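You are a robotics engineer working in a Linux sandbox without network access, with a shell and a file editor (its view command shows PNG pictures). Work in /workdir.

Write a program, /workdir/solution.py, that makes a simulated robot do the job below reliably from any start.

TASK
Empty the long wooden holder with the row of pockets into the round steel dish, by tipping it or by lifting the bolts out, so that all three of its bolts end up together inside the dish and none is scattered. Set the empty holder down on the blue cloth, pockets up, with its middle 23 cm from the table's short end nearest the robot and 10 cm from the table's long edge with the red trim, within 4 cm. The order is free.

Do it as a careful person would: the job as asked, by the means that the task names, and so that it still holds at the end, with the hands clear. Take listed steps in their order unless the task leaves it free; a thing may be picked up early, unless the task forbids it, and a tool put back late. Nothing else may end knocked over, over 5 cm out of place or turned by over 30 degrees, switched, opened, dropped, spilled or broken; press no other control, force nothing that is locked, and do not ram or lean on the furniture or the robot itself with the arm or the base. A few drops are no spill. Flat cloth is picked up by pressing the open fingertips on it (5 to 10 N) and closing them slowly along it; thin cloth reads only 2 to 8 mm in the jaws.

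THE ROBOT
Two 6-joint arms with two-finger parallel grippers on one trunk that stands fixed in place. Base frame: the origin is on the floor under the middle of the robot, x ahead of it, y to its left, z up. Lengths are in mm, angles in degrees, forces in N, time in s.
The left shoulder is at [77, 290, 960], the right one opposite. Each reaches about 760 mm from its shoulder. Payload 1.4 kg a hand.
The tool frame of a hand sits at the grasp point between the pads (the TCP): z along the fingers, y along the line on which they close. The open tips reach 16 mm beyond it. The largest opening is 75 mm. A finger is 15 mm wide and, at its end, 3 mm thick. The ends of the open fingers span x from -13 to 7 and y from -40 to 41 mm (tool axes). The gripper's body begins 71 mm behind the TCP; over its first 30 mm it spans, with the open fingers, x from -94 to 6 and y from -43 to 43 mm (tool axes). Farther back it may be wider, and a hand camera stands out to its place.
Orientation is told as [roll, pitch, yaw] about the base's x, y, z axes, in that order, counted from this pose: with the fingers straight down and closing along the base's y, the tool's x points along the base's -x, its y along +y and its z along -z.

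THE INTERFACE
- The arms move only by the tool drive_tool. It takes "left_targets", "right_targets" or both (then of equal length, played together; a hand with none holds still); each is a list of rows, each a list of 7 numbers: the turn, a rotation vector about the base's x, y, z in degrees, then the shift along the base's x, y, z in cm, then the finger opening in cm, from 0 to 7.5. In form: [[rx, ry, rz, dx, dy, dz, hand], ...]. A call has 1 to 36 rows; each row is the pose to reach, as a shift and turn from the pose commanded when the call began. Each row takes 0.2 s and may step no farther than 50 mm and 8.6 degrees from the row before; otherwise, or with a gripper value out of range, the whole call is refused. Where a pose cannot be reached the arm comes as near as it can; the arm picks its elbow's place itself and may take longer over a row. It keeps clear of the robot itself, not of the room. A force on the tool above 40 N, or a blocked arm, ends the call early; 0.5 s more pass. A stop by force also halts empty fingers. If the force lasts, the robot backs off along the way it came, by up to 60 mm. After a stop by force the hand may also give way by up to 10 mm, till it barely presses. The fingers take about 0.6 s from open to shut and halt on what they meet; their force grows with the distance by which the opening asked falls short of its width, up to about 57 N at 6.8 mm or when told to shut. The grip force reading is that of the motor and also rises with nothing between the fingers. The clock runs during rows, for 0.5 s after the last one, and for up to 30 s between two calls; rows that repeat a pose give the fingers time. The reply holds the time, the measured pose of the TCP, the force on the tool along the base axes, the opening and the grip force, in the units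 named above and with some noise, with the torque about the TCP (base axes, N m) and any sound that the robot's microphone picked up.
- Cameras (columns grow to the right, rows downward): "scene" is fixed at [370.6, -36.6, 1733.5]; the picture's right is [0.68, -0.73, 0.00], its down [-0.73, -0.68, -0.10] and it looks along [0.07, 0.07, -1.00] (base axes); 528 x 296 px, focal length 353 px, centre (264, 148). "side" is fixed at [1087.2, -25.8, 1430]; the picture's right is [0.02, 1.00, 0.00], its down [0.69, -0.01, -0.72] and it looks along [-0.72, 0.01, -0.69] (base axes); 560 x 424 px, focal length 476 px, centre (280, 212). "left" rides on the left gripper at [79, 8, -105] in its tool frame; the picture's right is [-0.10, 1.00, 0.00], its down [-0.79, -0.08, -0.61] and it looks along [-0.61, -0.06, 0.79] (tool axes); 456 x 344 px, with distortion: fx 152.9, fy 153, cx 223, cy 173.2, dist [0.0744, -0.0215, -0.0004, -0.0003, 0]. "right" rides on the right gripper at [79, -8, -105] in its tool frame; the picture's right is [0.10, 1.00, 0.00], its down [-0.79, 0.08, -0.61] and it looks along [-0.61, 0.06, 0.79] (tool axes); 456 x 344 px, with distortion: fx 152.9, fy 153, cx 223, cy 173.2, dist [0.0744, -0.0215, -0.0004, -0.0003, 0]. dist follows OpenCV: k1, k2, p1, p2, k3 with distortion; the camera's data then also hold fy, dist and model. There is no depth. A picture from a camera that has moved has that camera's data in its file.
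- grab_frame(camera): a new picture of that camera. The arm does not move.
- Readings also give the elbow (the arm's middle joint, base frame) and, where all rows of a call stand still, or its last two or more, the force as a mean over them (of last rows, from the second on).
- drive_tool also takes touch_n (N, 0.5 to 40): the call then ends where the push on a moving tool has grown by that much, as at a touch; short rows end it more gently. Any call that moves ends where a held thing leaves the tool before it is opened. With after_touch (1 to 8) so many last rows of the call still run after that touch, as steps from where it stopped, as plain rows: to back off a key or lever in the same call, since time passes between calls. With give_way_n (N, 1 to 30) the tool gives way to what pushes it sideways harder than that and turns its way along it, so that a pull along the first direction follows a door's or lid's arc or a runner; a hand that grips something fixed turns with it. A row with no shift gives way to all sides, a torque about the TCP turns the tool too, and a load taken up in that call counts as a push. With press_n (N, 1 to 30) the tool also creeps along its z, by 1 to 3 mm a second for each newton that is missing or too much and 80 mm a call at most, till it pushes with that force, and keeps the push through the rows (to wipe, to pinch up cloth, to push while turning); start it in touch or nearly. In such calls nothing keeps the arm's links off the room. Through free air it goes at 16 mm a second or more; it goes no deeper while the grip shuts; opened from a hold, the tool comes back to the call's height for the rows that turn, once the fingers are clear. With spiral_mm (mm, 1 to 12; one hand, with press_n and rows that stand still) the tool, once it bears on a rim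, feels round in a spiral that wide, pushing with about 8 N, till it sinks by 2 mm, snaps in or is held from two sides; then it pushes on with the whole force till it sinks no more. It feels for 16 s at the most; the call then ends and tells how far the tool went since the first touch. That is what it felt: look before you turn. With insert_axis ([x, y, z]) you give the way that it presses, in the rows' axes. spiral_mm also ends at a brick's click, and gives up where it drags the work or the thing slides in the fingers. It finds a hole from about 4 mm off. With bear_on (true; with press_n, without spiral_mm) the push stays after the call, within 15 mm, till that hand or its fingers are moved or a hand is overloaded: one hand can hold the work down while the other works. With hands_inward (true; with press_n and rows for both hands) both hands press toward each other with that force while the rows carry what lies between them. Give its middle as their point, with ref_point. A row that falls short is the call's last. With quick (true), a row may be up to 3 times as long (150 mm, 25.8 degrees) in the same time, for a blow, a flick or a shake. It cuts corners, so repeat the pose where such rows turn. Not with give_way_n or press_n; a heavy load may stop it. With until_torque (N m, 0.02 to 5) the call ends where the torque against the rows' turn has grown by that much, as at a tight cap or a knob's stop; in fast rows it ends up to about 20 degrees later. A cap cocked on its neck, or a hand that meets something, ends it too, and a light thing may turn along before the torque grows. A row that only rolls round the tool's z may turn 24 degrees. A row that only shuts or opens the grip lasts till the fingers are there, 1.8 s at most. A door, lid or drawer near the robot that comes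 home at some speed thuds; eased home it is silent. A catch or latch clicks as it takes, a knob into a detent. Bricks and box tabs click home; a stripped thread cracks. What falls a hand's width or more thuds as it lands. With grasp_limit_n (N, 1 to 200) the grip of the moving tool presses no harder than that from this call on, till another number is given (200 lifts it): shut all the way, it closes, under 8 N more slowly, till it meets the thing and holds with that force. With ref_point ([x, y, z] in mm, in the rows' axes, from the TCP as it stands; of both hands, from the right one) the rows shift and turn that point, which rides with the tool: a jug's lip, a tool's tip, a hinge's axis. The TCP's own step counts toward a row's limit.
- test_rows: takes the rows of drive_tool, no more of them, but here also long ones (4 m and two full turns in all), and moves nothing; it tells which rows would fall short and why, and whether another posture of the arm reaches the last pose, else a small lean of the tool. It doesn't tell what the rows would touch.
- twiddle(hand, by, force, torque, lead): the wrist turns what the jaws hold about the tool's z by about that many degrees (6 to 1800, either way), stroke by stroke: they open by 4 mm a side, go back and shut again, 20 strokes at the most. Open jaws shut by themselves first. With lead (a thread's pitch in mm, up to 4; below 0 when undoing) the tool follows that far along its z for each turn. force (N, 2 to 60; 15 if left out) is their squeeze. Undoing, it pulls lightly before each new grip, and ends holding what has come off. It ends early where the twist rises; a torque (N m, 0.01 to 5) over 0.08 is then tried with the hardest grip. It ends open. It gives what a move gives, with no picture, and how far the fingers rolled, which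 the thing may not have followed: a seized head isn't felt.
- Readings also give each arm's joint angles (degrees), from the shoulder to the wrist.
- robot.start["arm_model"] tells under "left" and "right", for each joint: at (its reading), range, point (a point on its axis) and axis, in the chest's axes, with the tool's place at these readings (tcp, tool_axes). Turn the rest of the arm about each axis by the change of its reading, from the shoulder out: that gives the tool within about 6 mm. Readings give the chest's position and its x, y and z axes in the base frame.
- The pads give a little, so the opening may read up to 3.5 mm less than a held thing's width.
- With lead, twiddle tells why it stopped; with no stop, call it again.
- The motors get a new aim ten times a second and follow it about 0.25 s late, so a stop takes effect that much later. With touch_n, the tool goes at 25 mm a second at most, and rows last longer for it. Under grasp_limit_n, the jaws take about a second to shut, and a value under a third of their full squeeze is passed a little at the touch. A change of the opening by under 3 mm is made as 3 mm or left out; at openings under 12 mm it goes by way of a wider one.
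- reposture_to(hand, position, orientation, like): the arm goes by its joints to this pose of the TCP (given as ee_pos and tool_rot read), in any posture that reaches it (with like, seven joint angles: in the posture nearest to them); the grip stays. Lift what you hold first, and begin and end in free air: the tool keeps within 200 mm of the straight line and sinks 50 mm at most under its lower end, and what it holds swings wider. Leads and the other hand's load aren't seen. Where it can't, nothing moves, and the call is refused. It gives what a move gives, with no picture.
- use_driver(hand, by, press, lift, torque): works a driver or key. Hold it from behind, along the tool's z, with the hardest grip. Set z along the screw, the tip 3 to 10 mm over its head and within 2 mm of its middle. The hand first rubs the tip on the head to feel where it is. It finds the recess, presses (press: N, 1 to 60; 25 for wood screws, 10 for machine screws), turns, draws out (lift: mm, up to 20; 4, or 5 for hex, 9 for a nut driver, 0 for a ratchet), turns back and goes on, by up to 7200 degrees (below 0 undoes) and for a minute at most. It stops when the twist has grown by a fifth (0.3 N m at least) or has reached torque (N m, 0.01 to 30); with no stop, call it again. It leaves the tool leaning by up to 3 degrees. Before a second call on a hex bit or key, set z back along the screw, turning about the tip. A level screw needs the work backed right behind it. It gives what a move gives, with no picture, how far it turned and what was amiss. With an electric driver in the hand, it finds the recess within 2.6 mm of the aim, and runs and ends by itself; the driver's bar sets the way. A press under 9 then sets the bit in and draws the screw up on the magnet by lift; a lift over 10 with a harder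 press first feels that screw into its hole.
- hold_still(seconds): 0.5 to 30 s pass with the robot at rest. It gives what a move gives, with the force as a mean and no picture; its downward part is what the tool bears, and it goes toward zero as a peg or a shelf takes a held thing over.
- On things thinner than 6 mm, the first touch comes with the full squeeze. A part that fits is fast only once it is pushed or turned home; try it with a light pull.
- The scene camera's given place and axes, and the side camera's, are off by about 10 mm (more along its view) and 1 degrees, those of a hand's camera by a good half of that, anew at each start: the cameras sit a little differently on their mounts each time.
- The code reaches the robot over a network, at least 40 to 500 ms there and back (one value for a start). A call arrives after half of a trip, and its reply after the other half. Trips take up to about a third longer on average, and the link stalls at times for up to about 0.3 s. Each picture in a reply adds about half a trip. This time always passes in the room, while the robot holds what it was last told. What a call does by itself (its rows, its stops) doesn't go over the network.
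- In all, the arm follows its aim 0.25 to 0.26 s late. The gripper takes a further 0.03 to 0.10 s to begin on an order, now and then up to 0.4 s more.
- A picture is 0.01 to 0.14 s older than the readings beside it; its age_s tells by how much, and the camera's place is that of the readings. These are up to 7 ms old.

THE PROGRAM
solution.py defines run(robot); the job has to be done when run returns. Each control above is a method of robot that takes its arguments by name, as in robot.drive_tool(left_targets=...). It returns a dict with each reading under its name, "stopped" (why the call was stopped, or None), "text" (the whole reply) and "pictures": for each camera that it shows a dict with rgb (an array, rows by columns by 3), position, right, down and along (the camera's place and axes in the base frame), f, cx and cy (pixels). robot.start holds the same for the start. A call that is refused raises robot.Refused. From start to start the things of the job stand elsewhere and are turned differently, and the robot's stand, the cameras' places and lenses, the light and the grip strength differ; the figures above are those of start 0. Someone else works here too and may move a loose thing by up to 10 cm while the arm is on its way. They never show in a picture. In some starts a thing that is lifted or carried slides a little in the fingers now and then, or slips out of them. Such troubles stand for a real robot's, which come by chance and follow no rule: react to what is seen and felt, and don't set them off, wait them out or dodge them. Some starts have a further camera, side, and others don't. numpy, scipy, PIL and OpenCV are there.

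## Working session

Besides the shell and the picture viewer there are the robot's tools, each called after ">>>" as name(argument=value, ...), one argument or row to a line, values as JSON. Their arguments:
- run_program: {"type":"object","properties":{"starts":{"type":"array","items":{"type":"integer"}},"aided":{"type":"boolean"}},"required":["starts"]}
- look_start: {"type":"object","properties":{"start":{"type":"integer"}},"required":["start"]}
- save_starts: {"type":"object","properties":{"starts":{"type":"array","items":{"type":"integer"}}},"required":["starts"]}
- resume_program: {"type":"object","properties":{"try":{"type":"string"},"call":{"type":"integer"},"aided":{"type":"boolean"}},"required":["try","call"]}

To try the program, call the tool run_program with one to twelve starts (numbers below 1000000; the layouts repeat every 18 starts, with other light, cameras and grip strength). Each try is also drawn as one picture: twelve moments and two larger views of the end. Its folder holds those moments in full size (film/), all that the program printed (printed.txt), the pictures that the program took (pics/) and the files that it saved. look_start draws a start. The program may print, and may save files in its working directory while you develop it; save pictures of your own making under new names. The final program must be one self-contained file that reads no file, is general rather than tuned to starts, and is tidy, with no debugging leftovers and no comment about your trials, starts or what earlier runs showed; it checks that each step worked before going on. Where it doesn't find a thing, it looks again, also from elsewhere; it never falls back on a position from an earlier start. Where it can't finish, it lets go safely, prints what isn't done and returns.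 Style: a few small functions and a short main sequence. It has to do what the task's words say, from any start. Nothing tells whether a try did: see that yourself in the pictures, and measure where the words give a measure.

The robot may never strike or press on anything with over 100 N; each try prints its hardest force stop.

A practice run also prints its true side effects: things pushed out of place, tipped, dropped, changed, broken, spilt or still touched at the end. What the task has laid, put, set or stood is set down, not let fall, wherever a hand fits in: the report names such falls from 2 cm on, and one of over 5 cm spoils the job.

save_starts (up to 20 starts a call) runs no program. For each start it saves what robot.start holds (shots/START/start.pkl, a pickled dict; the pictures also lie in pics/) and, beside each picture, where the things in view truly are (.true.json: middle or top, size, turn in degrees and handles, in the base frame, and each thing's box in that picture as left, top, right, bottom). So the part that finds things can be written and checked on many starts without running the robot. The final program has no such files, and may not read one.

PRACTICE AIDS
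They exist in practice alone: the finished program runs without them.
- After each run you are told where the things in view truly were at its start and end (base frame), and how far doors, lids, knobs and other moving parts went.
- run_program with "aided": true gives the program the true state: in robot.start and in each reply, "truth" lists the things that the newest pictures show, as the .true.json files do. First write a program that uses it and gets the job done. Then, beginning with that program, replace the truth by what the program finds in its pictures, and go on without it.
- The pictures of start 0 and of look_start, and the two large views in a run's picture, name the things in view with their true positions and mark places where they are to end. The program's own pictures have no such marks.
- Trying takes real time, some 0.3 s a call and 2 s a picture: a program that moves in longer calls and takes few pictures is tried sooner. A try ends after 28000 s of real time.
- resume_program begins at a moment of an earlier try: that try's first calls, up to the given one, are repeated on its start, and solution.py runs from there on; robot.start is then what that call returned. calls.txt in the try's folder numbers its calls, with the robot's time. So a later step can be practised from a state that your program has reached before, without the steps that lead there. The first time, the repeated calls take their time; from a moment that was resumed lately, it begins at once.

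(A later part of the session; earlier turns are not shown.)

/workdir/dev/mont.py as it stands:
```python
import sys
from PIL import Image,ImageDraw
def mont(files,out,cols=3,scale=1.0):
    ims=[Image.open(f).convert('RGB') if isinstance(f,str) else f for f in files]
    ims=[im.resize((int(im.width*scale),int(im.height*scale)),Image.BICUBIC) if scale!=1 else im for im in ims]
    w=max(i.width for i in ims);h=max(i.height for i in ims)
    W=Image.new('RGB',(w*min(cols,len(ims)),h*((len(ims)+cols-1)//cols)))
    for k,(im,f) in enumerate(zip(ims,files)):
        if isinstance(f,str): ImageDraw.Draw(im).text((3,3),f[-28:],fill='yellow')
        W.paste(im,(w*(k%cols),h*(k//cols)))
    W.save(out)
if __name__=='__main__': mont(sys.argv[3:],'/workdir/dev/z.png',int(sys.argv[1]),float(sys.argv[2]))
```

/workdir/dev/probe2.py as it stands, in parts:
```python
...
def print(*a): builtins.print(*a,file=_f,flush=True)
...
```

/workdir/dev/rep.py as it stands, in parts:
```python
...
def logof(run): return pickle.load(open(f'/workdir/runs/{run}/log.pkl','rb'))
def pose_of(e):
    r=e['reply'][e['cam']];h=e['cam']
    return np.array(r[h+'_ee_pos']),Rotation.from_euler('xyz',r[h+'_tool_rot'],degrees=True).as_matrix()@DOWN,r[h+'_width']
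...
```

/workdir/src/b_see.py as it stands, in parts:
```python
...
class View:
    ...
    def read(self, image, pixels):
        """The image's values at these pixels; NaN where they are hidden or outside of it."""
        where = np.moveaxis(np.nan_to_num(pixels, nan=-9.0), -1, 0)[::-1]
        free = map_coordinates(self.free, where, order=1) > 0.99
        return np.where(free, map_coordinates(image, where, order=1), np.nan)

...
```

```bash
cd /workdir; cat src/e_job.py; cat dev/z_dev.py dev/build.sh dev/base.py dev/rep.py
```

```text
# ---------------------------------------------------------------- the job

BOLT_WIDTHS, HOLDER_WIDTHS = (3.0, 15.0), (63.0, 73.0)      # what the opening reads with these in the fingers
NEAR_ENOUGH = 20.0                                          # the holder counts as at its goal within this


class Job:
    """What is known of the things on the table, in the frame in which the hands find them."""

    def __init__(self, robot):
        self.robot, self.arms = robot, [Arm(robot, side) for side in ("left", "right")]
        self.table = self.holder = self.dish = self.camera = None
        self.seen = {}          # the places in the last overview
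        self.offsets = {}       # for each camera, by how much the hands find things elsewhere than it does
        self.full, self.empty = [], []
        self.delivered = 0
        self.held = None        # the arm that has a bolt, and that bolt's ends in its tool frame

    def bolt(self, pocket):
        return self.holder.world([[pocket, 0, BOLT_TOP], [pocket, 0, BOLT_TOP - BOLT_L]])

    def ground(self, but=None):
        if self.holder is None:
            return Ground(floor=100)
        return Ground(self.dish, [self.bolt(pocket)[0] for pocket in self.full if pocket != but])

    def travel(self, arm, q):
        travel(arm, q, self.ground(), *[bolt_points(self.held[1])] if self.held else [])

    def park(self):
        for arm in self.arms:
            if not arm.parked:
                self.travel(arm, arm.PARKED)

    def overviews(self):
        """Pictures of the table: from the fixed cameras with the arms out of the way, then from each hand."""
        self.park()
        for camera in ("scene", "scene", "side"):
            if camera in self.robot.start["pictures"]:
                yield camera, View(self.robot.grab_frame(camera=camera)["pictures"][camera])
        for arm in self.arms:
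            self.travel(arm, arm.home)
            view = arm.look()
            self.park()
            yield arm.side, view

    def survey(self):
        """Find the goal, the holder and the dish in one picture, and the pockets that still hold a bolt."""
        for camera, view in self.overviews():
            try:
                table, goal = find_table(view)
                holder, dish = find_holder(view, table, (self.holder or table).yaw), find_dish(view, table)
            except Trouble:
                continue
            self.camera, self.table, self.seen = camera, table, {"goal": goal, "holder": holder, "dish": dish}
            self.holder, self.dish = self.as_hands_find("holder"), self.as_hands_find("dish")
            likely = POCKETS[np.argsort(-bolt_signs(view, holder))]
            self.full = [x for x in likely if x not in self.empty][:BOLTS - self.delivered - bool(self.held)]
            return
        raise Trouble("the table's corner, the holder and the dish are not all in sight")

    def as_hands_find(self, name):
        offsets = self.offsets.get(self.camera, [np.zeros(3)])
        return Place(self.seen[name].at + np.median(offsets, 0) * [1, 1, 0], self.seen[name].yaw)

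    def measure(self, arm, name):
        """Find the holder or the dish with this hand's camera. Returns how far it is from where it was believed."""
        believed = getattr(self, name)
        place, arm.lean = {"holder": measure_holder, "dish": measure_dish}[name](arm.look(), self.table, believed)
        setattr(self, name, place)
        if length(place.at - self.seen[name].at) < 45:
            self.offsets.setdefault(self.camera, []).append(place.at - self.seen[name].at)
        return max(length(place.at - believed.at), 2 * abs(place.yaw - believed.yaw))

    def home_in(self, name, plan_for, look_from):
        """Bring a hand over a thing, and follow it till the hand's camera finds it where it is expected."""
        plan, extra = plan_for(self.arms, False), 0
        for _ in range(6):
            self.travel(plan.arm, plan.arm.reach(*look_from(plan, extra)))
            try:
                moved = self.measure(plan.arm, name)
            except Trouble:
                extra = (extra + 30) % 90
                continue
            last, plan = plan, plan_for([plan.arm], True)
            if moved < 12 and length(turn_vector(plan.tool @ last.tool.T)) < 16:
                return plan
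        raise Trouble(f"the hand's camera does not find the {name}")


def take_bolt(job):
    """Lift the outermost bolt out of its pocket."""
    pocket = max(job.full, key=abs)

    def plan_for(arms, stay):
        return plan_bolt_grasp(arms, job.bolt(pocket), job.dish, job.ground(but=pocket), stay)

    plan = job.home_in("holder", plan_for, lambda plan, extra: before(plan.p, plan.tool, extra))
    arm, grasp = plan.arm, job.holder.local(plan.p)
    arm.opening = BOLT_OPENING
    arm.go(plan.p + 35 * UP, plan.tool)
    arm.go(plan.p, plan.tool)
    if job.measure(arm, "holder") > 14:
        raise Trouble("the holder has moved")
    arm.go(job.holder.world(grasp), plan.tool, within=3)
    arm.grip(0)
    job.full.remove(pocket)
    job.empty.append(pocket)
    if not arm.holds(BOLT_WIDTHS):
        raise Trouble("no bolt came between the fingers")
    p, tool = arm.pose
    job.held = arm, (job.bolt(pocket) - p) @ tool * [1, 0, 1]
    arm.go(p + 35 * UP, tool, speed=6)


def lay_in_dish(job):
    """Lower the held bolt into the dish, let go of it there and draw the hand back."""
    arm, ends = job.held

    def plan_for(_, stay):
        return cheapest([plan_release(arm, ends, job.dish, job.ground(), stay)], "the dish")

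    def above(plan, extra=0):
        return over_dish(plan.p, plan.tool, ends, job.dish) + extra * (UP - plan.tool[:, 2]), plan.tool

    plan = job.home_in("dish", plan_for, above)
    arm.go(above(plan)[0] - 15 * UP, plan.tool)
    arm.go(plan.p, plan.tool, speed=8)
    if job.measure(arm, "dish") > 18:
        raise Trouble("the dish has moved")
    if not arm.holds(BOLT_WIDTHS):
        raise Trouble("the bolt has slipped out of the fingers")
    arm.grip(RELEASE_OPENING)
    job.delivered, job.held = job.delivered + 1, None
    arm.go(plan.p + 12 * UP - 12 * plan.tool[:, 2], plan.tool, speed=6)
    arm.go(*above(plan))
    arm.opening = OPEN


def move_holder(job):
    """Take the holder across its width, carry it low over the cloth and set it down at the goal."""
    def goal():
        place = job.as_hands_find("goal")
        return Place(place.at + (job.holder.at[2] - TABLE_Z) * UP, job.holder.yaw + wrap(place.yaw - job.holder.yaw, 180))

    def plan_for(arms, stay):
        return plan_holder_grasp(arms, job.holder, goal(), job.dish, stay)

    plan = job.home_in("holder", plan_for, lambda plan, extra: in_world(job.holder, *before(plan.p, plan.tool, extra)))
    arm, (above, *inwards) = plan.arm, entry_poses(plan.p, plan.tool, plan.side)
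    arm.go(*in_world(job.holder, *above))
    if job.measure(arm, "holder") > 12:
        raise Trouble("the holder has moved")
    for pose in inwards:
        arm.go(*in_world(job.holder, *pose), speed=6, within=3)
    arm.grip(HOLDER_W - 11)
    if not arm.holds(HOLDER_WIDTHS):
        raise Trouble("the holder did not come between the fingers")
    job.measure(arm, "holder")
    p, tool = job.holder.local(arm.pose[0]), job.holder.axes.T @ arm.pose[1]
    arm.go(*in_world(job.holder, p + CARRY * UP, tool), speed=5, within=6)
    arm.go(*in_world(goal(), p + CARRY * UP, tool), speed=10, within=6, loaded=True)
    arm.go(*in_world(goal(), p - 12 * UP, tool), speed=4, loaded=True)
    arm.grip(OPEN)
    arm.go(*in_world(goal(), p + 45 * UP, tool), speed=8)


def recover(job):
    """After a trouble: keep a bolt that is still held, set the holder down if it is held, and open the hands."""
    if job.held and not job.held[0].holds(BOLT_WIDTHS):
        job.held = None
    for arm in job.arms:
        if not arm.parked and not job.held:
            if arm.holds(HOLDER_WIDTHS):
                p, tool = arm.pose
                arm.go(p + (job.holder.at[2] + HOLDER_HOLD - p[2]) * UP, tool, speed=4)
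            arm.grip(BOLT_OPENING if arm.opening < 50 else OPEN)


def run(robot):
    job = Job(robot)
    for _ in range(9):
        try:
            job.survey()
            if job.full and not job.held:
                take_bolt(job)
            if job.held:
                lay_in_dish(job)
            elif length((job.seen["holder"].at - job.seen["goal"].at)[:2]) > NEAR_ENOUGH:
                move_holder(job)
            else:
                print("done")
                return
        except Trouble as trouble:
            print(trouble)
            recover(job)
    print("not done")


# ================= development logging (not part of the final program)
import pickle as _pk, time as _tm, traceback as _tb
np.set_printoptions(suppress=True, precision=1, linewidth=220)
_f = open("log.txt", "w"); _LOG = []; _T = {}; _now = [0.0]
def _log(*a): print(f"{_now[0]:6.1f}", *a, file=_f, flush=True)
class _Robot:
    def __init__(s, r):
        s.r, s.start, s.Refused, s.n = r, r.start, r.Refused, 0
        s.note(r.start)
    def note(s, rep):
        for t in rep.get("truth") or []: _T[t["name"]] = t
    def __getattr__(s, name):
        def call(**k):
            rep = getattr(s.r, name)(**k); s.n += 1; s.note(rep)
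            _now[0] = rep.get("t", _now[0])
            if name == "grab_frame":
                _LOG.append(dict(n=s.n, cam=k["camera"], pic=rep["pictures"][k["camera"]], truth=rep.get("truth"), reply={a.side: {x: y for x, y in a.reply.items() if x not in ("pictures", "arm_model", "truth")} for a in _job[0].arms}))
            else:
                h = "left" if "left_targets" in k or k.get("hand") == "left" else "right"
                snd = [l for l in rep["text"].split("\n") if "sound" in l.lower() or "heard" in l.lower()]
                _log(f"   #{s.n} {h[0]} n={len(k.get(h+'_targets', []))}", np.array(rep[h + "_ee_pos"]), "w", rep[h + "_width"], rep[h + "_grip_force"], "F", np.array(rep[h + "_contact_force"]), rep["stopped"] or "", *snd)
                if rep["stopped"]: _log(rep["text"])
            return rep
        return call
_job = []
def _wrap(owner, name, show):
    f = owner[name] if isinstance(owner, dict) else getattr(owner, name)
    def g(*a, **k):
        t0 = _tm.process_time()
        try: r = f(*a, **k)
        except Trouble as e:
            _log(name, "TROUBLE", e); raise
        s = show(r, *a, **k)
        if s is not None: _log(name, s, f"({_tm.process_time()-t0:.1f}s)")
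        return r
    if isinstance(owner, dict): owner[name] = g
    else: setattr(owner, name, g)
def _err(pl, name):
    t = _T.get({"holder": "pocket block", "dish": "steel parts dish"}[name])
    return "" if t is None else f" err {pl.at - np.array(t['centre']) + [0, 0, t['size'][2] / 2]}" + (f" {wrap(pl.yaw - t['yaw'], 180):.1f}" if name == "holder" else "")
_wrap(Job, "__init__", lambda r, j, *a: _job.append(j))
_wrap(Job, "survey", lambda r, j: f"{j.camera} holder {j.seen['holder'].at[:2]} {j.seen['holder'].yaw:.1f} dish {j.seen['dish'].at[:2]} goal {j.seen['goal'].at[:2]} {j.seen['goal'].yaw:.1f} full {[int(p) for p in j.full]}")
_wrap(Job, "measure", lambda r, j, arm, name: f"{name} moved {r:.1f} at {getattr(j, name).at} {getattr(j, name).yaw:.1f} lean {arm.lean} shift {np.median(arm.camera_shifts, 0) if arm.camera_shifts else None}" + _err(getattr(j, name), name))
_wrap(Arm, "go", lambda r, arm, p, tool, **k: f"to {p} miss {arm.pose[0] - p} {turn_vector(arm.pose[1] @ tool.T)}")
for _n in ("plan_bolt_grasp", "plan_holder_grasp"):
    _wrap(globals(), _n, lambda r, *a, **k: f"{r.arm.side} cost {r.cost:.1f} p {r.p} z {r.tool[:, 2] * 57.3} y {heading(r.tool[:, 1]):.0f} side {r.side}")
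for _n in ("find_table", "find_holder", "find_dish"):
    _wrap(globals(), _n, lambda r, *a, **k: None)
_wrap(globals(), "bolt_signs", lambda r, *a: f"{r * 100}")
_wrap(globals(), "travel", lambda r, arm, q, *a: f"miss {arm.pose_read[0] - arm.pose_at(q)[0]}" if not arm.parked else None)
_wrap(globals(), "lay_in_dish", lambda r, *a: "ok")
_PLAY = []
_wrap(Arm, "play", lambda r, arm, path: _PLAY.append((arm.side, path, arm.q, arm.opening)))
_run = run
def run(robot):
    try: _run(_Robot(robot))
    except Exception: _log(_tb.format_exc()); print(_tb.format_exc()[-400:])
    finally: _pk.dump(_LOG, open("log.pkl", "wb")); _pk.dump(_PLAY, open("play.pkl", "wb"))
#!/bin/bash
cd /workdir
cat src/*.py > solution.py
[ "$1" = final ] || cat dev/z_dev.py >> solution.py
python3 -m pyflakes solution.py 2>/dev/null; python3 -m py_compile solution.py && wc -l solution.py
import sys,time,glob,os,pickle;sys.path.insert(0,'/workdir/dev')
from kin import load
exec(''.join(open(f).read() for f in sorted(glob.glob('/workdir/src/[a-e]*.py'))))
np.set_printoptions(suppress=True,precision=1,linewidth=200)
def truth(i):
    s,th=load(i);T={t['name']:t for t in th}
    class Rb: start=s
    arms=[Arm(Rb,h) for h in('left','right')]
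    c=T['left end of the cloth'];tt=Place(np.array(c['top']),c['yaw']);goal=Place(tt.world([0,-110,0]),tt.yaw)
    b=T['pocket block'];h=Place(np.array(b['centre'])-12*UP,b['yaw']);d=Place(np.array(T['steel parts dish']['centre'])-21*UP)
    return s,arms,h,d,goal
"""offline replay of logged pictures"""
exec(open('/workdir/dev/base.py').read())
from mont import mont,Image,ImageDraw
def logof(run): return pickle.load(open(f'/workdir/runs/{run}/log.pkl','rb'))
def pose_of(e):
    r=e['reply'][e['cam']];h=e['cam']
    return np.array(r[h+'_ee_pos']),Rotation.from_euler('xyz',r[h+'_tool_rot'],degrees=True).as_matrix()@DOWN,r[h+'_width']
def view_of(e,shift=None,lean=(0,0,0)):
    v=View(e['pic'])
    if e['cam'] in('left','right'):
        p,t,w=pose_of(e)
        if shift is not None: v.eye=v.eye+t@np.array(shift)
        v.mount(p,t,w,lean)
    return v
def overlay(v,edges=(),pl=None,lean=None,sc=2,pts=None):
    im=Image.fromarray(v.picture['rgb']).resize((v.rgb.shape[1]*sc,v.rgb.shape[0]*sc),Image.BICUBIC);d=ImageDraw.Draw(im)
    P=[v.project(pl.world(e[0]),lean) for e in edges]+([pts] if pts is not None else [])
    for q in P:
        for x,y in q:
            if np.isfinite(x): x=(x+.5)*sc;y=(y+.5)*sc;d.rectangle((x-.6,y-.6,x+.6,y+.6),fill='lime')
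    c,_=cv2.findContours((v.free<.5).astype(np.uint8),cv2.RETR_LIST,cv2.CHAIN_APPROX_SIMPLE)
    for k in c:
        if len(k)>2:d.line([tuple((p[0]+.5)*sc) for p in k],fill='cyan')
    return im
```

```bash
cd /workdir; grep -v '^ *[0-9.]* *#' runs/010_start40/log.txt | cut -c1-210 | head -120
```

```text
   6.3 bolt_signs [26.2 23.6 21.   2.   1.5  3. ] (0.0s)
   6.3 survey scene holder [429.4 -23.6] -88.4 dish [ 610.7 -123.9] goal [290.7  26.2] -90.0 full [-125, -75, -25] (0.7s)
   6.3 plan_bolt_grasp left cost 24.5 p [426.  104.4 825. ] z [  0.    0.  -57.3] y -0 side 0 (1.1s)
  13.8 travel miss [ 0.4  0.3 -1.9] (0.0s)
  13.8 measure holder moved 10.3 at [433.  -33.3 759.7] -88.8 lean [ 0.7 -0.8  0.8] shift [ 6.1 -1.8 -0.9] err [ 1.  -7.3 -0.3] 0.2 (0.6s)
  13.8 plan_bolt_grasp left cost 25.8 p [430.4  94.7 824.7] z [  0.    0.  -57.3] y -0 side 0 (0.5s)
  17.5 go to [430.4  94.7 859.7] miss [ 0.1  0.3 -1.1] [ 0.  -0.1  0.1] (0.0s)
  19.7 go to [430.4  94.7 824.7] miss [0.2 1.1 0.5] [-0.1 -0.2  0.2] (0.0s)
  19.7 measure holder moved 2.1 at [431.7 -32.5 758.2] -88.9 lean [ 1.2 -0.8  1. ] shift [ 5.9 -1.9 -0.8] err [-0.3 -6.5 -1.8] 0.1 (0.5s)
  22.4 go to [429.4  95.5 823.2] miss [ 0.  -0.1  0.2] [0.1 0.1 0.2] (0.0s)
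  27.2 go to [428.6  95.9 855.1] miss [ 0.1  0.5 -2.7] [ 0.4  0.5 -0.1] (0.0s)
  31.0 travel miss [ 0.7  2.5 -0.4] (0.0s)
  31.0 measure dish moved 14.6 at [ 611.3 -136.   768.2] 0.0 lean [1.1 1.  1. ] shift [ 5.9 -1.9 -0.8] err [ 0.3 -6.   8.2] (0.2s)
  33.6 travel miss [0.8 3.8 2.5] (0.0s)
  33.6 measure dish moved 2.4 at [ 609.7 -134.7  769.3] 0.0 lean [1.7 1.9 1. ] shift [ 5.9 -1.9 -0.8] err [-1.3 -4.7  9.3] (0.2s)
  36.5 go to [ 605.4 -123.3  874.4] miss [-0.9  2.5 -2.8] [0.5 0.7 0.2] (0.0s)
  39.4 go to [ 605.4 -123.3  821.7] miss [-2.   2.4 -4.6] [0.5 0.7 0.1] (0.0s)
  39.4 measure dish moved 4.7 at [ 608.6 -132.4  773.3] 0.0 lean [ 1.8 -0.5  1. ] shift [ 5.9 -1.9 -0.8] err [-2.4 -2.4 13.3] (0.2s)
  44.4 go to [ 599.5 -115.4  840.6] miss [-2.2 -0.1 -8.2] [ 0.5  0.4 -0. ] (0.0s)
  47.1 go to [ 605.4 -123.3  893.4] miss [-0.3 -0.7 -4.6] [ 0.2  0.4 -0. ] (0.0s)
  47.1 lay_in_dish ok (1.0s)
  53.6 bolt_signs [ 4.4 25.1 22.7  2.3  1.5  3.3] (0.0s)
  53.6 survey scene holder [428.9 -23.7] -88.2 dish [ 610.8 -123.9] goal [290.8  26.1] -90.0 full [-75, -25] (0.6s)
  53.6 plan_bolt_grasp left cost 24.6 p [427.2  44.6 825. ] z [  0.    0.  -57.3] y -0 side 0 (1.0s)
  61.0 travel miss [2.9 2.1 1.5] (0.0s)
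  61.0 measure holder moved 0.9 at [430.1 -32.8 760.4] -88.3 lean [0.8 0.4 1.2] shift [ 5.8 -1.9 -0.9] err [-1.9 -6.8  0.4] -0.3 (0.5s)
  61.0 plan_bolt_grasp left cost 26.5 p [427.9  45.2 825.4] z [  0.    0.  -57.3] y -0 side 0 (0.4s)
  64.8 go to [427.9  45.2 860.4] miss [-0.8  1.4 -1.6] [0.2 0.5 0.1] (0.0s)
  66.8 go to [427.9  45.2 825.4] miss [0. 1. 0.] [0.  0.2 0.2] (0.0s)
  66.8 measure holder moved 5.6 at [433.6 -32.2 759.6] -85.5 lean [0.8 1.1 3.9] shift [ 5.7 -1.9 -0.8] err [ 1.6 -6.2 -0.4] 2.5 (0.5s)
  69.7 go to [427.5  45.6 824.6] miss [ 0.9  2.1 -2.7] [0.2 0.4 0.4] (0.0s)
  74.5 go to [428.3  47.4 857. ] miss [ 0.2  0.6 -1.4] [ 0.2  0.3 -0. ] (0.0s)
  78.3 travel miss [-1.5 -1.4 -3.3] (0.0s)
  78.3 measure dish moved 9.2 at [ 612.9 -132.3  769. ] 0.0 lean [1.5 1.6 3.9] shift [ 5.7 -1.9 -0.8] err [ 1.9 -2.3  9. ] (0.2s)
  80.8 go to [ 609.4 -119.7  874.2] miss [-0.9 -0.  -1.4] [ 0.1  0.5 -0. ] (0.0s)
  83.8 go to [ 609.4 -119.7  821.4] miss [-3.6  0.8 -4.9] [ 0.6  1.  -0. ] (0.0s)
  83.8 measure TROUBLE the dish is not in sight
  83.8 lay_in_dish TROUBLE the dish is not in sight
  91.4 bolt_signs [ 4.7  2.7 20.7  2.5  1.6  3.6] (0.0s)
  91.4 survey scene holder [428.8 -23.7] -88.1 dish [ 610.7 -123.9] goal [290.8  26.2] -90.0 full [-25] (0.6s)
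  98.9 travel miss [ 0.8  1.2 -2. ] (0.0s)
  98.9 measure dish moved 10.4 at [ 609.9 -135.5  769.8] 0.0 lean [1.3 2.4 3.9] shift [ 5.7 -1.9 -0.8] err [-1.1 -5.5  9.8] (0.2s)
 101.3 go to [ 606.4 -122.8  875. ] miss [-0.   2.9 -3.9] [0.3 0.9 0.3] (0.0s)
 104.5 go to [ 606.4 -122.8  822.2] miss [-2.5  2.2 -5. ] [ 0.7  1.  -0.1] (0.0s)
 104.5 measure TROUBLE the dish is not in sight
 104.5 lay_in_dish TROUBLE the dish is not in sight
 112.2 bolt_signs [ 4.4  2.6 21.   2.1  1.6  3.2] (0.0s)
 112.2 survey scene holder [428.8 -23.7] -88.1 dish [ 610.7 -123.9] goal [290.7  26.1] -90.0 full [-25] (0.5s)
 119.8 travel miss [-0.1  2.6 -3. ] (0.0s)
 119.8 measure dish moved 9.5 at [ 610.4 -135.   769.2] 0.0 lean [1.7 2.2 3.9] shift [ 5.7 -1.9 -0.8] err [-0.6 -5.   9.2] (0.2s)
 122.2 go to [ 606.9 -122.3  874.3] miss [ 0.3  1.8 -0. ] [0.1 0.4 0.2] (0.0s)
 125.3 go to [ 606.9 -122.3  821.5] miss [-1.6  2.7 -4.9] [0.6 1.2 0.1] (0.0s)
 125.3 measure TROUBLE the dish is not in sight
 125.3 lay_in_dish TROUBLE the dish is not in sight
 132.8 bolt_signs [ 4.4  2.5 21.1  2.2  1.4  3.5] (0.0s)
 132.8 survey scene holder [428.8 -23.7] -88.1 dish [ 610.8 -123.9] goal [290.8  26.2] -90.0 full [-25] (0.5s)
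 140.0 travel miss [-0.7  3.3 -1.9] (0.0s)
 140.0 measure dish moved 8.4 at [ 611.6 -134.9  768.2] 0.0 lean [1.7 1.7 3.9] shift [ 5.7 -1.9 -0.8] err [ 0.6 -4.9  8.2] (0.2s)
 142.5 go to [ 604.2 -123.4  872.4] miss [-0.3  1.5  1.7] [ 0. -0.  0.] (0.0s)
 145.6 go to [ 604.2 -123.4  819.9] miss [-1.6  2.6 -3.8] [0.3 0.5 0.2] (0.0s)
 145.6 measure dish moved 1.6 at [ 611.8 -136.5  767.7] 0.0 lean [1.4 1.7 3.9] shift [ 5.7 -1.9 -0.8] err [ 0.8 -6.5  7.7] (0.2s)
 150.6 go to [ 596.5 -117.4  838.8] miss [ 0.3  1.4 -5.1] [0.3 0.5 0.2] (0.0s)
 153.2 go to [ 604.2 -123.4  886.9] miss [-0.5  2.1 -6.6] [ 0.2  0.4 -0. ] (0.0s)
 153.2 lay_in_dish ok (0.6s)
 159.2 bolt_signs [ 4.2  2.7 20.4  2.7  1.5  3.2] (0.0s)
 159.2 survey scene holder [428.8 -23.7] -88.1 dish [ 610.8 -123.9] goal [290.8  26.1] 270.0 full [-25] (0.5s)
 159.2 plan_bolt_grasp left cost 24.6 p [431.2  -7.  825. ] z [  0.    0.  -57.3] y -50 side 0 (1.0s)
 167.9 travel miss [0.9 0.3 1.3] (0.0s)
 167.9 measure holder moved 4.3 at [427.3 -31.  758. ] -87.3 lean [2.2 0.9 2. ] shift [ 5.7 -1.9 -0.9] err [-3.7 -5.  -2. ] 0.7 (0.5s)
 167.9 plan_bolt_grasp left cost 26.4 p [428.   -3.7 823. ] z [  0.    0.  -57.3] y -40 side 0 (0.4s)
 171.7 go to [428.   -3.7 858. ] miss [ 0.1 -0.4 -0.9] [ 0.  -0.   0.1] (0.0s)
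 173.8 go to [428.   -3.7 823. ] miss [-0.2 -1.5 -0.1] [ 0.1  0.  -0. ] (0.0s)
 173.8 measure holder moved 2.2 at [429.2 -32.  758.5] -87.3 lean [1.9 0.7 2. ] shift [ 5.6 -1.9 -0.8] err [-1.8 -6.  -1.5] 0.7 (0.5s)
 176.4 go to [429.9  -4.7 823.5] miss [-0.5  0.7  0.1] [0.3 0.1 0.1] (0.0s)
 181.3 go to [430.   -5.1 858.3] miss [-0.9  0.7 -4. ] [ 0.4  0.5 -0.1] (0.0s)
 184.9 travel miss [-3.5  1.5 -5.5] (0.0s)
 184.9 measure TROUBLE the dish is not in sight
 187.4 travel miss [-0.6  0.3 -9.5] (0.0s)
 187.4 measure dish moved 9.6 at [ 613.  -131.3  769.1] -0.0 lean [1.8 2.  2. ] shift [ 5.6 -1.9 -0.8] err [ 2.  -1.3  9.1] (0.2s)
 190.9 go to [ 606.3 -118.3  875.4] miss [-0.5  1.2 -3.2] [0.5 0.8 0.1] (0.0s)
 194.0 go to [ 606.3 -118.3  821.4] miss [-0.7  1.1 -2. ] [0.4 0.5 0.3] (0.0s)
 194.0 measure dish moved 6.5 at [ 610.9 -137.2  767.5] 0.0 lean [1.1 1.9 2. ] shift [ 5.6 -1.9 -0.8] err [-0.1 -7.2  7.5] (0.2s)
 199.0 go to [ 600.4 -110.5  840.3] miss [-0.6  1.  -6.3] [0.2 0.5 0.3] (0.0s)
 201.4 go to [ 606.3 -118.3  888.8] miss [-0.1  1.4 -4.6] [0.2 0.2 0. ] (0.0s)
 201.4 lay_in_dish ok (0.9s)
 207.7 bolt_signs [4.  2.7 2.5 2.4 1.5 3. ] (0.0s)
 207.7 survey scene holder [428.6 -23.4] -88.1 dish [ 610.7 -123.9] goal [290.7  26.1] 270.0 full [] (0.6s)
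 207.7 plan_holder_grasp right cost 0.0 p [ 0.   0.  21.5] z [  0.    0.  -57.3] y -90 side -1.0 (0.1s)
 214.2 travel miss [ 2.5 -2.3 -0. ] (0.0s)
 214.2 measure holder moved 13.0 at [428.8 -19.8 760.3] -88.4 lean [1.2 1.5 0.6] shift [-2.2  3.3 -3.8] err [-2.2  6.2  0.3] -0.4 (0.6s)
 214.2 plan_holder_grasp right cost 0.6 p [ 0.   0.  21.5] z [  0.    0.  -57.3] y -90 side -1.0 (0.1s)
 217.1 travel miss [ 0.8 -1.9  3.1] (0.0s)
 217.1 measure holder moved 1.6 at [427.5 -19.6 761.2] -88.4 lean [1.3 2.1 0.6] shift [-2.1  3.5 -3.9] err [-3.5  6.4  1.2] -0.4 (0.5s)
 217.1 plan_holder_grasp right cost 0.1 p [ 0.   0.  21.5] z [  0.    0.  -57.3] y -90 side -1.0 (0.1s)
 220.8 go to [417.5 -19.8 825.9] miss [-0.6 -0.8 -3.5] [-0.1  0.4 -0.2] (0.0s)
 220.8 measure holder moved 4.5 at [426.3 -20.  765.5] -88.5 lean [0.1 3.1 1. ] shift [-2.2  3.3 -3.9] err [-4.7  6.   5.5] -0.5 (0.5s)
 224.4 go to [416.3 -20.3 802.2] miss [-0.6 -1.1 -1. ] [-0.1  0.3 -0.1] (0.0s)
 226.4 go to [426.8 -20.  802.2] miss [-0.8  0.  -0.6] [-0.   0.2 -0.3] (0.0s)
 229.7 go to [431.3 -19.9 787. ] miss [-0.1 -0.1  0.8] [-0.1 -0.2  0.1] (0.0s)
 231.4 measure holder moved 6.7 at [430.  -20.7 759.9] -91.2 lean [ 1.4  2.7 -2. ] shift [-2.2  3.3 -3.9] err [-2.   5.3 -0.1] -3.2 (0.5s)
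 237.5 go to [430.1 -20.1 807.6] miss [-0.8  0.2 -2.6] [-0.2  0.6  0. ] (0.0s)
 242.0 go to [291.4  18.1 807.6] miss [-0.8  2.5 -2. ] [ 0.   0.4 -0.2] (0.0s)
 245.6 go to [291.4  18.1 775.6] miss [ 1.2  3.9 12.1] [ 0.7 -0.  -0.1] (0.0s)
 251.0 go to [291.4  18.1 832.6] miss [ 1.2 -0.7 -0.1] [ 0.1 -0.1 -0. ] (0.0s)
 256.2 bolt_signs [4.  2.9 2.3 3.1 2.  3.5] (0.0s)
 256.2 survey scene holder [292.4  16.5] -87.1 dish [ 610.8 -123.9] goal [290.8  26.1] -90.0 full [] (0.6s)
```

```bash
cd /workdir; grep -v '^ *[0-9.]* *#' runs/010_start44/log.txt | grep -v ' go to' | cut -c1-200 | head -120
```

```text
   6.5 bolt_signs [24.8 25.6 24.4  2.7  6.8  5.2] (0.0s)
   6.5 survey scene holder [ 602.6 -110.9] -33.5 dish [730.    6.9] goal [ 489.6 -116.2] -44.3 full [-75, -125, -25] (0.6s)
   6.5 plan_bolt_grasp right cost 33.9 p [495.7 -40.9 824. ] z [ 18.4  -6.7 -53.8] y 70 side 0 (0.5s)
  12.3 travel miss [-0.5 -0.6 -0.2] (0.0s)
  12.3 measure holder moved 15.0 at [ 593.6 -120.6  767. ] -33.5 lean [0.3 1.4 0.4] shift [-7.   1.5 11.6] err [0.6 8.4 7. ] 0.5 (0.5s)
  12.3 plan_bolt_grasp right cost 32.4 p [486.9 -50.1 831.5] z [  8.6  -5.  -56.4] y 60 side 0 (0.3s)
  15.0 travel miss [-0.7  0.6  3.9] (0.0s)
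  15.0 measure holder moved 3.0 at [ 595.3 -123.1  767.1] -33.6 lean [0.1 1.1 0.5] shift [-6.8  1.4 11.6] err [2.3 5.9 7.1] 0.4 (0.5s)
  15.0 plan_bolt_grasp right cost 33.1 p [488.5 -52.6 831.6] z [  8.6  -5.  -56.4] y 60 side 0 (0.3s)
  19.9 measure holder moved 2.3 at [ 594.3 -122.5  765.1] -33.5 lean [0.5 1.3 0.5] shift [-6.5  1.2 11.6] err [1.3 6.5 5.1] 0.5 (0.5s)
  29.8 travel miss [-2.9  0.9 -2.5] (0.0s)
  29.8 measure dish moved 26.1 at [714.   -6.9 775.2] 0.0 lean [-0.4  1.6  0.5] shift [-6.5  1.2 11.6] err [-5.   5.1 15.2] (0.2s)
  31.8 travel miss [ -4.5   1.1 -18. ] (0.0s)
  31.8 measure dish moved 1.7 at [714.3  -7.5 776.8] 0.0 lean [-0.7  1.6  0.5] shift [-6.5  1.2 11.6] err [-4.7  4.5 16.8] (0.2s)
  36.9 measure dish moved 3.5 at [713.7  -7.  773.4] 0.0 lean [-1.   1.3  0.5] shift [-6.5  1.2 11.6] err [-5.3  5.  13.4] (0.2s)
  43.6 lay_in_dish ok (0.9s)
  48.9 bolt_signs [ 3.5 24.  23.8  5.1  5.6  4.7] (0.0s)
  48.9 survey scene holder [ 602.1 -111.6] -33.2 dish [730.    7.1] goal [ 489.7 -116.2] -44.3 full [-75, -25] (0.5s)
  48.9 plan_bolt_grasp right cost 30.6 p [524.3 -82.6 824. ] z [ 18.4  -6.7 -53.8] y 70 side 0 (0.5s)
  54.5 travel miss [-0.2 -1.  -0.2] (0.0s)
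  54.5 measure holder moved 7.3 at [ 593.  -122.3  766.1] -33.2 lean [0.7 1.4 0.6] shift [-6.5  1.2 11.6] err [0.  7.7 6.1] 0.8 (0.5s)
  54.5 plan_bolt_grasp right cost 31.6 p [527.7 -80.2 830.1] z [ 18.4  -6.7 -53.8] y 70 side 0 (0.3s)
  59.5 measure holder moved 2.6 at [ 591.1 -123.1  767.6] -33.3 lean [1.3 1.3 0.8] shift [-5.7  1.2  9.5] err [-1.9  6.9  7.6] 0.7 (0.5s)
  69.4 travel miss [-3.1  1.9 -0.6] (0.0s)
  69.4 measure dish moved 16.8 at [712.5  -6.5 776. ] 0.0 lean [-0.5  1.5  0.8] shift [-5.7  1.2  9.5] err [-6.5  5.5 16. ] (0.2s)
  71.5 travel miss [ -4.2   0.9 -15.2] (0.0s)
  71.5 measure dish moved 1.9 at [712.1  -6.9 777.8] 0.0 lean [-0.8  1.8  0.8] shift [-5.7  1.2  9.5] err [-6.9  5.1 17.8] (0.2s)
  76.7 measure dish moved 2.2 at [711.8  -6.5 775.7] 0.0 lean [-0.   1.8  0.8] shift [-5.7  1.2  9.5] err [-7.2  5.5 15.7] (0.2s)
  83.3 lay_in_dish ok (0.9s)
  88.6 bolt_signs [ 6.3  3.8 26.9  6.2  4.1  5. ] (0.0s)
  88.6 survey scene holder [ 601.9 -112.4] -32.9 dish [727.3   4. ] goal [ 489.7 -116.1] -44.3 full [-25] (0.5s)
  88.6 plan_bolt_grasp right cost 30.8 p [ 562.6 -111.4  824. ] z [ 18.4  -6.7 -53.8] y 70 side 0 (0.3s)
  94.0 travel miss [0.6 0.4 1.6] (0.0s)
  94.0 measure holder moved 9.8 at [ 591.6 -123.3  767.8] -32.9 lean [0.8 1.3 0.7] shift [-5.7  1.2  9.5] err [-0.4  7.7  7.8] 1.1 (0.5s)
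  94.0 plan_bolt_grasp right cost 35.2 p [ 568.3 -108.4  831.3] z [ 24.8 -14.3 -49.6] y 60 side 0 (0.3s)
  99.3 measure holder moved 3.3 at [ 589.7 -120.6  768.4] -33.0 lean [1.7 0.7 0.9] shift [-5.4  1.2  8.8] err [-2.3 10.4  8.4] 1.0 (0.5s)
 109.2 travel miss [-1.5  2.2 -1.7] (0.0s)
 109.2 measure dish moved 16.3 at [711.9  -6.4 776. ] 0.0 lean [-0.3  1.5  0.9] shift [-5.4  1.2  8.8] err [-7.1  5.6 16. ] (0.2s)
 111.2 travel miss [ -2.7  -0.  -16.9] (0.0s)
 111.2 measure dish moved 2.1 at [711.6  -7.1 778. ] 0.0 lean [-0.8  1.7  0.9] shift [-5.4  1.2  8.8] err [-7.4  4.9 18. ] (0.2s)
 116.5 measure dish moved 3.3 at [711.3  -6.7 774.7] 0.0 lean [-1.1  1.4  0.9] shift [-5.4  1.2  8.8] err [-7.7  5.3 14.7] (0.2s)
 123.3 lay_in_dish ok (0.9s)
 128.4 bolt_signs [9.  5.6 2.5 2.6 4.7 4.5] (0.0s)
 128.4 survey scene holder [ 604.4 -115.7] -32.6 dish [727.3   4. ] goal [ 489.7 -116.1] -44.3 full [] (0.5s)
 128.4 plan_holder_grasp right cost 6.2 p [ 0.   0.  21.5] z [ 24.2   0.  -51.9] y 90 side -1.0 (0.1s)
 133.5 travel miss [1.1 0.4 4. ] (0.0s)
 133.5 measure holder moved 60.6 at [ 645.8 -147.5  765.7] -32.5 lean [-1.7  3.5  0.9] shift [-6.   1.2 10.2] err [-3.2  5.5  5.7] 0.5 (0.5s)
 133.5 plan_holder_grasp right cost 12.8 p [ 0.   0.  21.5] z [ 36.8   0.  -43.9] y 90 side -1.0 (0.1s)
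 136.2 travel miss [-0.5 -1.2 -5.7] (0.0s)
 136.2 measure holder moved 2.9 at [ 647.1 -145.9  767.7] -32.7 lean [0.6 1.8 1.3] shift [-6.5  1.2 11.6] err [-1.9  7.1  7.7] 0.3 (0.5s)
 136.2 plan_holder_grasp right cost 18.7 p [-12.    0.   21.5] z [ 36.8   0.  -43.9] y 90 side -1.0 (0.1s)
 139.0 measure holder moved 3.4 at [ 648.1 -148.9  769. ] -32.8 lean [1.2 1.1 1.7] shift [-6.5  1.2 11.6] err [-0.9  4.1  9. ] 0.2 (0.5s)
 150.5 measure holder moved 52.8 at [ 605.3 -118.1  766.7] -32.7 lean [0.7 1.5 1.4] shift [-6.5  1.2 11.6] err [-43.7  34.9   6.7] 0.3 (0.5s)
 173.8 bolt_signs [4.1 6.7 8.2 5.8 4.9 5. ] (0.0s)
 173.8 survey scene holder [ 524.1 -153.3] -44.7 dish [727.1   4.1] goal [ 489.6 -116.2] -44.3 full [] (0.5s)
 173.8 plan_holder_grasp right cost 0.0 p [ 0.   0.  21.5] z [  0.    0.  -57.3] y 90 side -1.0 (0.1s)
 178.6 travel miss [3.3 0.1 0.4] (0.0s)
 178.6 measure holder moved 3.8 at [ 510.3 -164.6  763.4] -44.3 lean [0.5 1.  0.6] shift [-6.5  1.2 11.6] err [0.3 4.4 3.4] 0.7 (0.6s)
 178.6 plan_holder_grasp right cost 0.3 p [ 0.   0.  21.5] z [  0.    0.  -57.3] y 90 side -1.0 (0.1s)
 181.8 measure holder moved 2.9 at [ 511.7 -166.8  764.7] -44.4 lean [1.3 0.8 0.8] shift [-6.5  1.2 11.6] err [1.7 2.2 4.7] 0.6 (0.6s)
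 191.6 measure holder moved 46.5 at [ 546.4 -197.6  762.6] -44.3 lean [1.4 0.5 0.6] shift [-6.5  1.2 11.6] err [ 35.4 -29.6   2.6] 0.7 (0.5s)
 212.6 bolt_signs [1.2 4.6 6.3 4.3 5.1 8.5] (0.0s)
 212.6 survey scene holder [450.6 -84.9] -44.4 dish [727.4   4.2] goal [ 489.8 -116. ] -44.3 full [] (0.6s)
 212.6 plan_holder_grasp right cost 0.0 p [ 0.   0.  21.5] z [  0.    0.  -57.3] y 90 side -1.0 (0.2s)
 217.4 travel miss [-0.6 -0.8  1.7] (0.0s)
 217.4 measure holder moved 5.0 at [439.3 -95.  764. ] -44.3 lean [0.2 0.9 0.3] shift [-6.5  1.2 11.6] err [-0.7  6.   4. ] 0.7 (0.6s)
 217.4 plan_holder_grasp right cost 0.1 p [ 0.   0.  21.5] z [  0.    0.  -57.3] y 90 side -1.0 (0.1s)
 220.6 measure holder moved 2.8 at [441.  -96.6 765.5] -44.4 lean [0.9 0.7 0.6] shift [-6.5  1.2 11.6] err [1.  4.4 5.5] 0.6 (0.6s)
 230.5 measure holder moved 44.9 at [ 473.8 -127.3  762.9] -44.3 lean [1.1 0.4 0.4] shift [-6.5  1.2 11.6] err [ 33.8 -26.3   2.9] 0.7 (0.5s)
 249.6 bolt_signs [2.5 4.9 7.4 4.6 6.2 6.9] (0.0s)
 249.6 survey scene holder [456.3 -86.6] -44.3 dish [727.3   4.2] goal [ 489.7 -116.1] -44.3 full [] (0.5s)
 249.6 plan_holder_grasp right cost 0.0 p [ 0.   0.  21.5] z [  0.    0.  -57.3] y 90 side -1.0 (0.1s)
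 254.3 travel miss [-0.9 -0.6  1.9] (0.0s)
 254.3 measure holder moved 7.1 at [440.4 -93.4 763.9] -44.3 lean [0.  1.4 0.3] shift [-6.5  1.2 11.6] err [-1.6  6.6  3.9] 0.7 (0.5s)
 254.3 plan_holder_grasp right cost 0.3 p [ 0.   0.  21.5] z [  0.    0.  -57.3] y 90 side -1.0 (0.1s)
 257.4 measure holder moved 4.1 at [443.6 -95.5 765.4] -44.4 lean [0.8 0.9 0.6] shift [-6.5  1.2 11.6] err [1.6 4.5 5.4] 0.6 (0.6s)
 267.3 measure holder moved 46.6 at [ 477.9 -127.   762.9] -44.2 lean [1.1 0.2 0.3] shift [-6.5  1.2 11.6] err [ 34.9 -28.    2.9] 0.8 (0.6s)
 286.7 bolt_signs [3.3 4.9 3.9 8.4 9.  6.1] (0.0s)
 286.7 survey scene holder [455.2 -87.2] -44.2 dish [727.1   9.6] goal [ 489.6 -116.2] -44.3 full [] (0.5s)
 286.7 plan_holder_grasp right cost 0.0 p [ 0.   0.  21.5] z [  0.    0.  -57.3] y 90 side -1.0 (0.1s)
 291.5 travel miss [ 0.1 -1.1  0.6] (0.0s)
 291.5 measure holder moved 5.1 at [441.1 -95.2 763.5] -44.2 lean [0.1 1.  0.3] shift [-6.5  1.2 11.6] err [-0.9  5.8  3.5] 0.8 (0.5s)
 291.5 plan_holder_grasp right cost 0.3 p [ 0.   0.  21.5] z [  0.    0.  -57.3] y 90 side -1.0 (0.1s)
 294.6 measure holder moved 2.0 at [441.3 -95.3 765.4] -44.3 lean [0.9 1.  0.6] shift [-6.5  1.2 11.6] err [-0.7  5.7  5.4] 0.7 (0.5s)
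 304.4 measure holder moved 3.1 at [441.  -93.1 763.3] -44.2 lean [1.  0.5 0.3] shift [-6.5  1.2 11.6] err [-1.   6.9  3.3] 0.8 (0.5s)
 324.4 bolt_signs [4.3 6.  4.  7.  3.3 8.9] (0.0s)
 324.4 survey scene holder [ 486.4 -113.3] -43.9 dish [727.2   4.1] goal [ 489.7 -116.2] -44.3 full [] (0.5s)
```

```bash
cd /workdir; cat dev/mont.py dev/kin.py; cat > /tmp/a.py <<'E'
exec(open('/workdir/dev/rep.py').read())
L=logof('010_start44')
print([(i,e['n'],e['cam'][0],round(pose_of(e)[2]) if e['cam']!='scene' else 0) for i,e in enumerate(L)])
L=logof('010_start40')
print([(i,e['n'],e['cam'][0],round(pose_of(e)[2]) if e['cam']!='scene' else 0) for i,e in enumerate(L)])
E
python3 /tmp/a.py
```

```text
import sys
from PIL import Image,ImageDraw
def mont(files,out,cols=3,scale=1.0):
    ims=[Image.open(f).convert('RGB') if isinstance(f,str) else f for f in files]
    ims=[im.resize((int(im.width*scale),int(im.height*scale)),Image.BICUBIC) if scale!=1 else im for im in ims]
    w=max(i.width for i in ims);h=max(i.height for i in ims)
    W=Image.new('RGB',(w*min(cols,len(ims)),h*((len(ims)+cols-1)//cols)))
    for k,(im,f) in enumerate(zip(ims,files)):
        if isinstance(f,str): ImageDraw.Draw(im).text((3,3),f[-28:],fill='yellow')
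        W.paste(im,(w*(k%cols),h*(k//cols)))
    W.save(out)
if __name__=='__main__': mont(sys.argv[3:],'/workdir/dev/z.png',int(sys.argv[1]),float(sys.argv[2]))
import numpy as np,pickle,json,glob
from scipy.spatial.transform import Rotation as Rot
DOWN=np.diag([-1.,1,-1])
def rotm(v): return Rot.from_rotvec(np.asarray(v,float),degrees=True).as_matrix()
class Arm:
    def __init__(s,start,side):
        m=start['arm_model'][side]; C=np.array(start['chest axes']).T; o=np.array(start['chest position'])
        k=[i for i,a in enumerate(m['axis']) if np.linalg.norm(a)>.5]
        s.k=k
        s.at=np.array(m['at'])[k]; s.rng=np.array(m['range'])[k]
        s.pt=np.array(m['point'])[k]@C.T+o; s.ax=np.array(m['axis'])[k]@C.T; s.ax/=np.linalg.norm(s.ax,axis=1)[:,None]
        s.tcp=C@np.array(m['tcp'])+o; s.R=Rot.from_matrix(C@np.array(m['tool_axes']).T).as_matrix()
    def fk(s,q):
        R=np.eye(3);t=np.zeros(3);P=[];A=[]
        Rs=Rot.from_rotvec(s.ax*(q-s.at)[:,None],degrees=True).as_matrix()
        for Ri,p,a in zip(Rs,s.pt,s.ax):
            P.append(R@p+t);A.append(R@a)
            t=t+R@(p-Ri@p);R=R@Ri
        return R@s.tcp+t,R@s.R,np.array(P),np.array(A)
    def ik(s,p,R,q,margin=0):
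        q=np.array(q,float)
        for it in range(60):
            pp,RR,P,A=s.fk(q)
            e=np.r_[p-pp,200*Rot.from_matrix(R@RR.T).as_rotvec()]
            if np.linalg.norm(e)<.2: break
            J=np.r_[np.cross(A,pp-P).T,200*A.T]
            d=np.degrees(J.T@np.linalg.solve(J@J.T+100*np.eye(6),e))
            d*=min(1,20/abs(d).max())
            q=np.clip(q+d,s.rng[:,0]+margin,s.rng[:,1]-margin)
        return q,np.linalg.norm(e)
def load(i):
    s=pickle.load(open(f'/workdir/shots/{i}/start.pkl','rb'))
    th={}
    for f in sorted(glob.glob(f'/workdir/shots/{i}/pics/*.true.json')):
        for t in json.load(open(f))['things']:
            th[(t['name'],tuple(t.get('centre',t.get('top'))))]=t
    return s,list(th.values())
[(0, 3, 's', 0), (1, 5, 'r', 75), (2, 7, 'r', 75), (3, 10, 'r', 40), (4, 15, 'r', 6), (5, 17, 'r', 6), (6, 20, 'r', 6), (7, 25, 's', 0), (8, 27, 'r', 75), (9, 30, 'r', 40), (10, 35, 'r', 7), (11, 37, 'r', 7), (12, 40, 'r', 7), (13, 45, 's', 0), (14, 47, 'r', 75), (15, 50, 'r', 40), (16, 55, 'r', 7), (17, 57, 'r', 7), (18, 60, 'r', 7), (19, 65, 's', 0), (20, 67, 'r', 75), (21, 69, 'r', 75), (22, 71, 'r', 75), (23, 77, 'r', 70), (24, 86, 's', 0), (25, 88, 'r', 75), (26, 90, 'r', 75), (27, 95, 'r', 70), (28, 103, 's', 0), (29, 105, 'r', 75), (30, 107, 'r', 75), (31, 112, 'r', 70), (32, 120, 's', 0), (33, 122, 'r', 75), (34, 124, 'r', 75), (35, 129, 'r', 70), (36, 137, 's', 0), (37, 139, 'r', 75), (38, 141, 'r', 75), (39, 146, 'r', 70), (40, 154, 's', 0)]
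[(0, 3, 's', 0), (1, 5, 'l', 75), (2, 8, 'l', 40), (3, 13, 'l', 6), (4, 15, 'l', 6), (5, 18, 'l', 6), (6, 23, 's', 0), (7, 25, 'l', 75), (8, 28, 'l', 40), (9, 33, 'l', 7), (10, 36, 'l', 7), (11, 38, 's', 0), (12, 40, 'l', 7), (13, 43, 'l', 7), (14, 45, 's', 0), (15, 47, 'l', 7), (16, 50, 'l', 7), (17, 52, 's', 0), (18, 54, 'l', 7), (19, 57, 'l', 7), (20, 62, 's', 0), (21, 64, 'l', 75), (22, 67, 'l', 40), (23, 72, 'l', 6), (24, 74, 'l', 6), (25, 77, 'l', 6), (26, 82, 's', 0), (27, 84, 'r', 75), (28, 86, 'r', 75), (29, 88, 'r', 75), (30, 93, 'r', 70), (31, 101, 's', 0)]
```

```bash
cd /workdir; cat > /tmp/a.py <<'E'
exec(open('/workdir/dev/rep.py').read())
L=logof('010_start44');M=logof('010_start40')
ims=[Image.fromarray(L[i]['pic']['rgb']) for i in (22,23,27)]+[Image.fromarray(M[i]['pic']['rgb']) for i in (9,10,23)]
mont(ims,'/workdir/dev/z.png',3,1.3)
E
python3 /tmp/a.py
```

```text
(no output)
```

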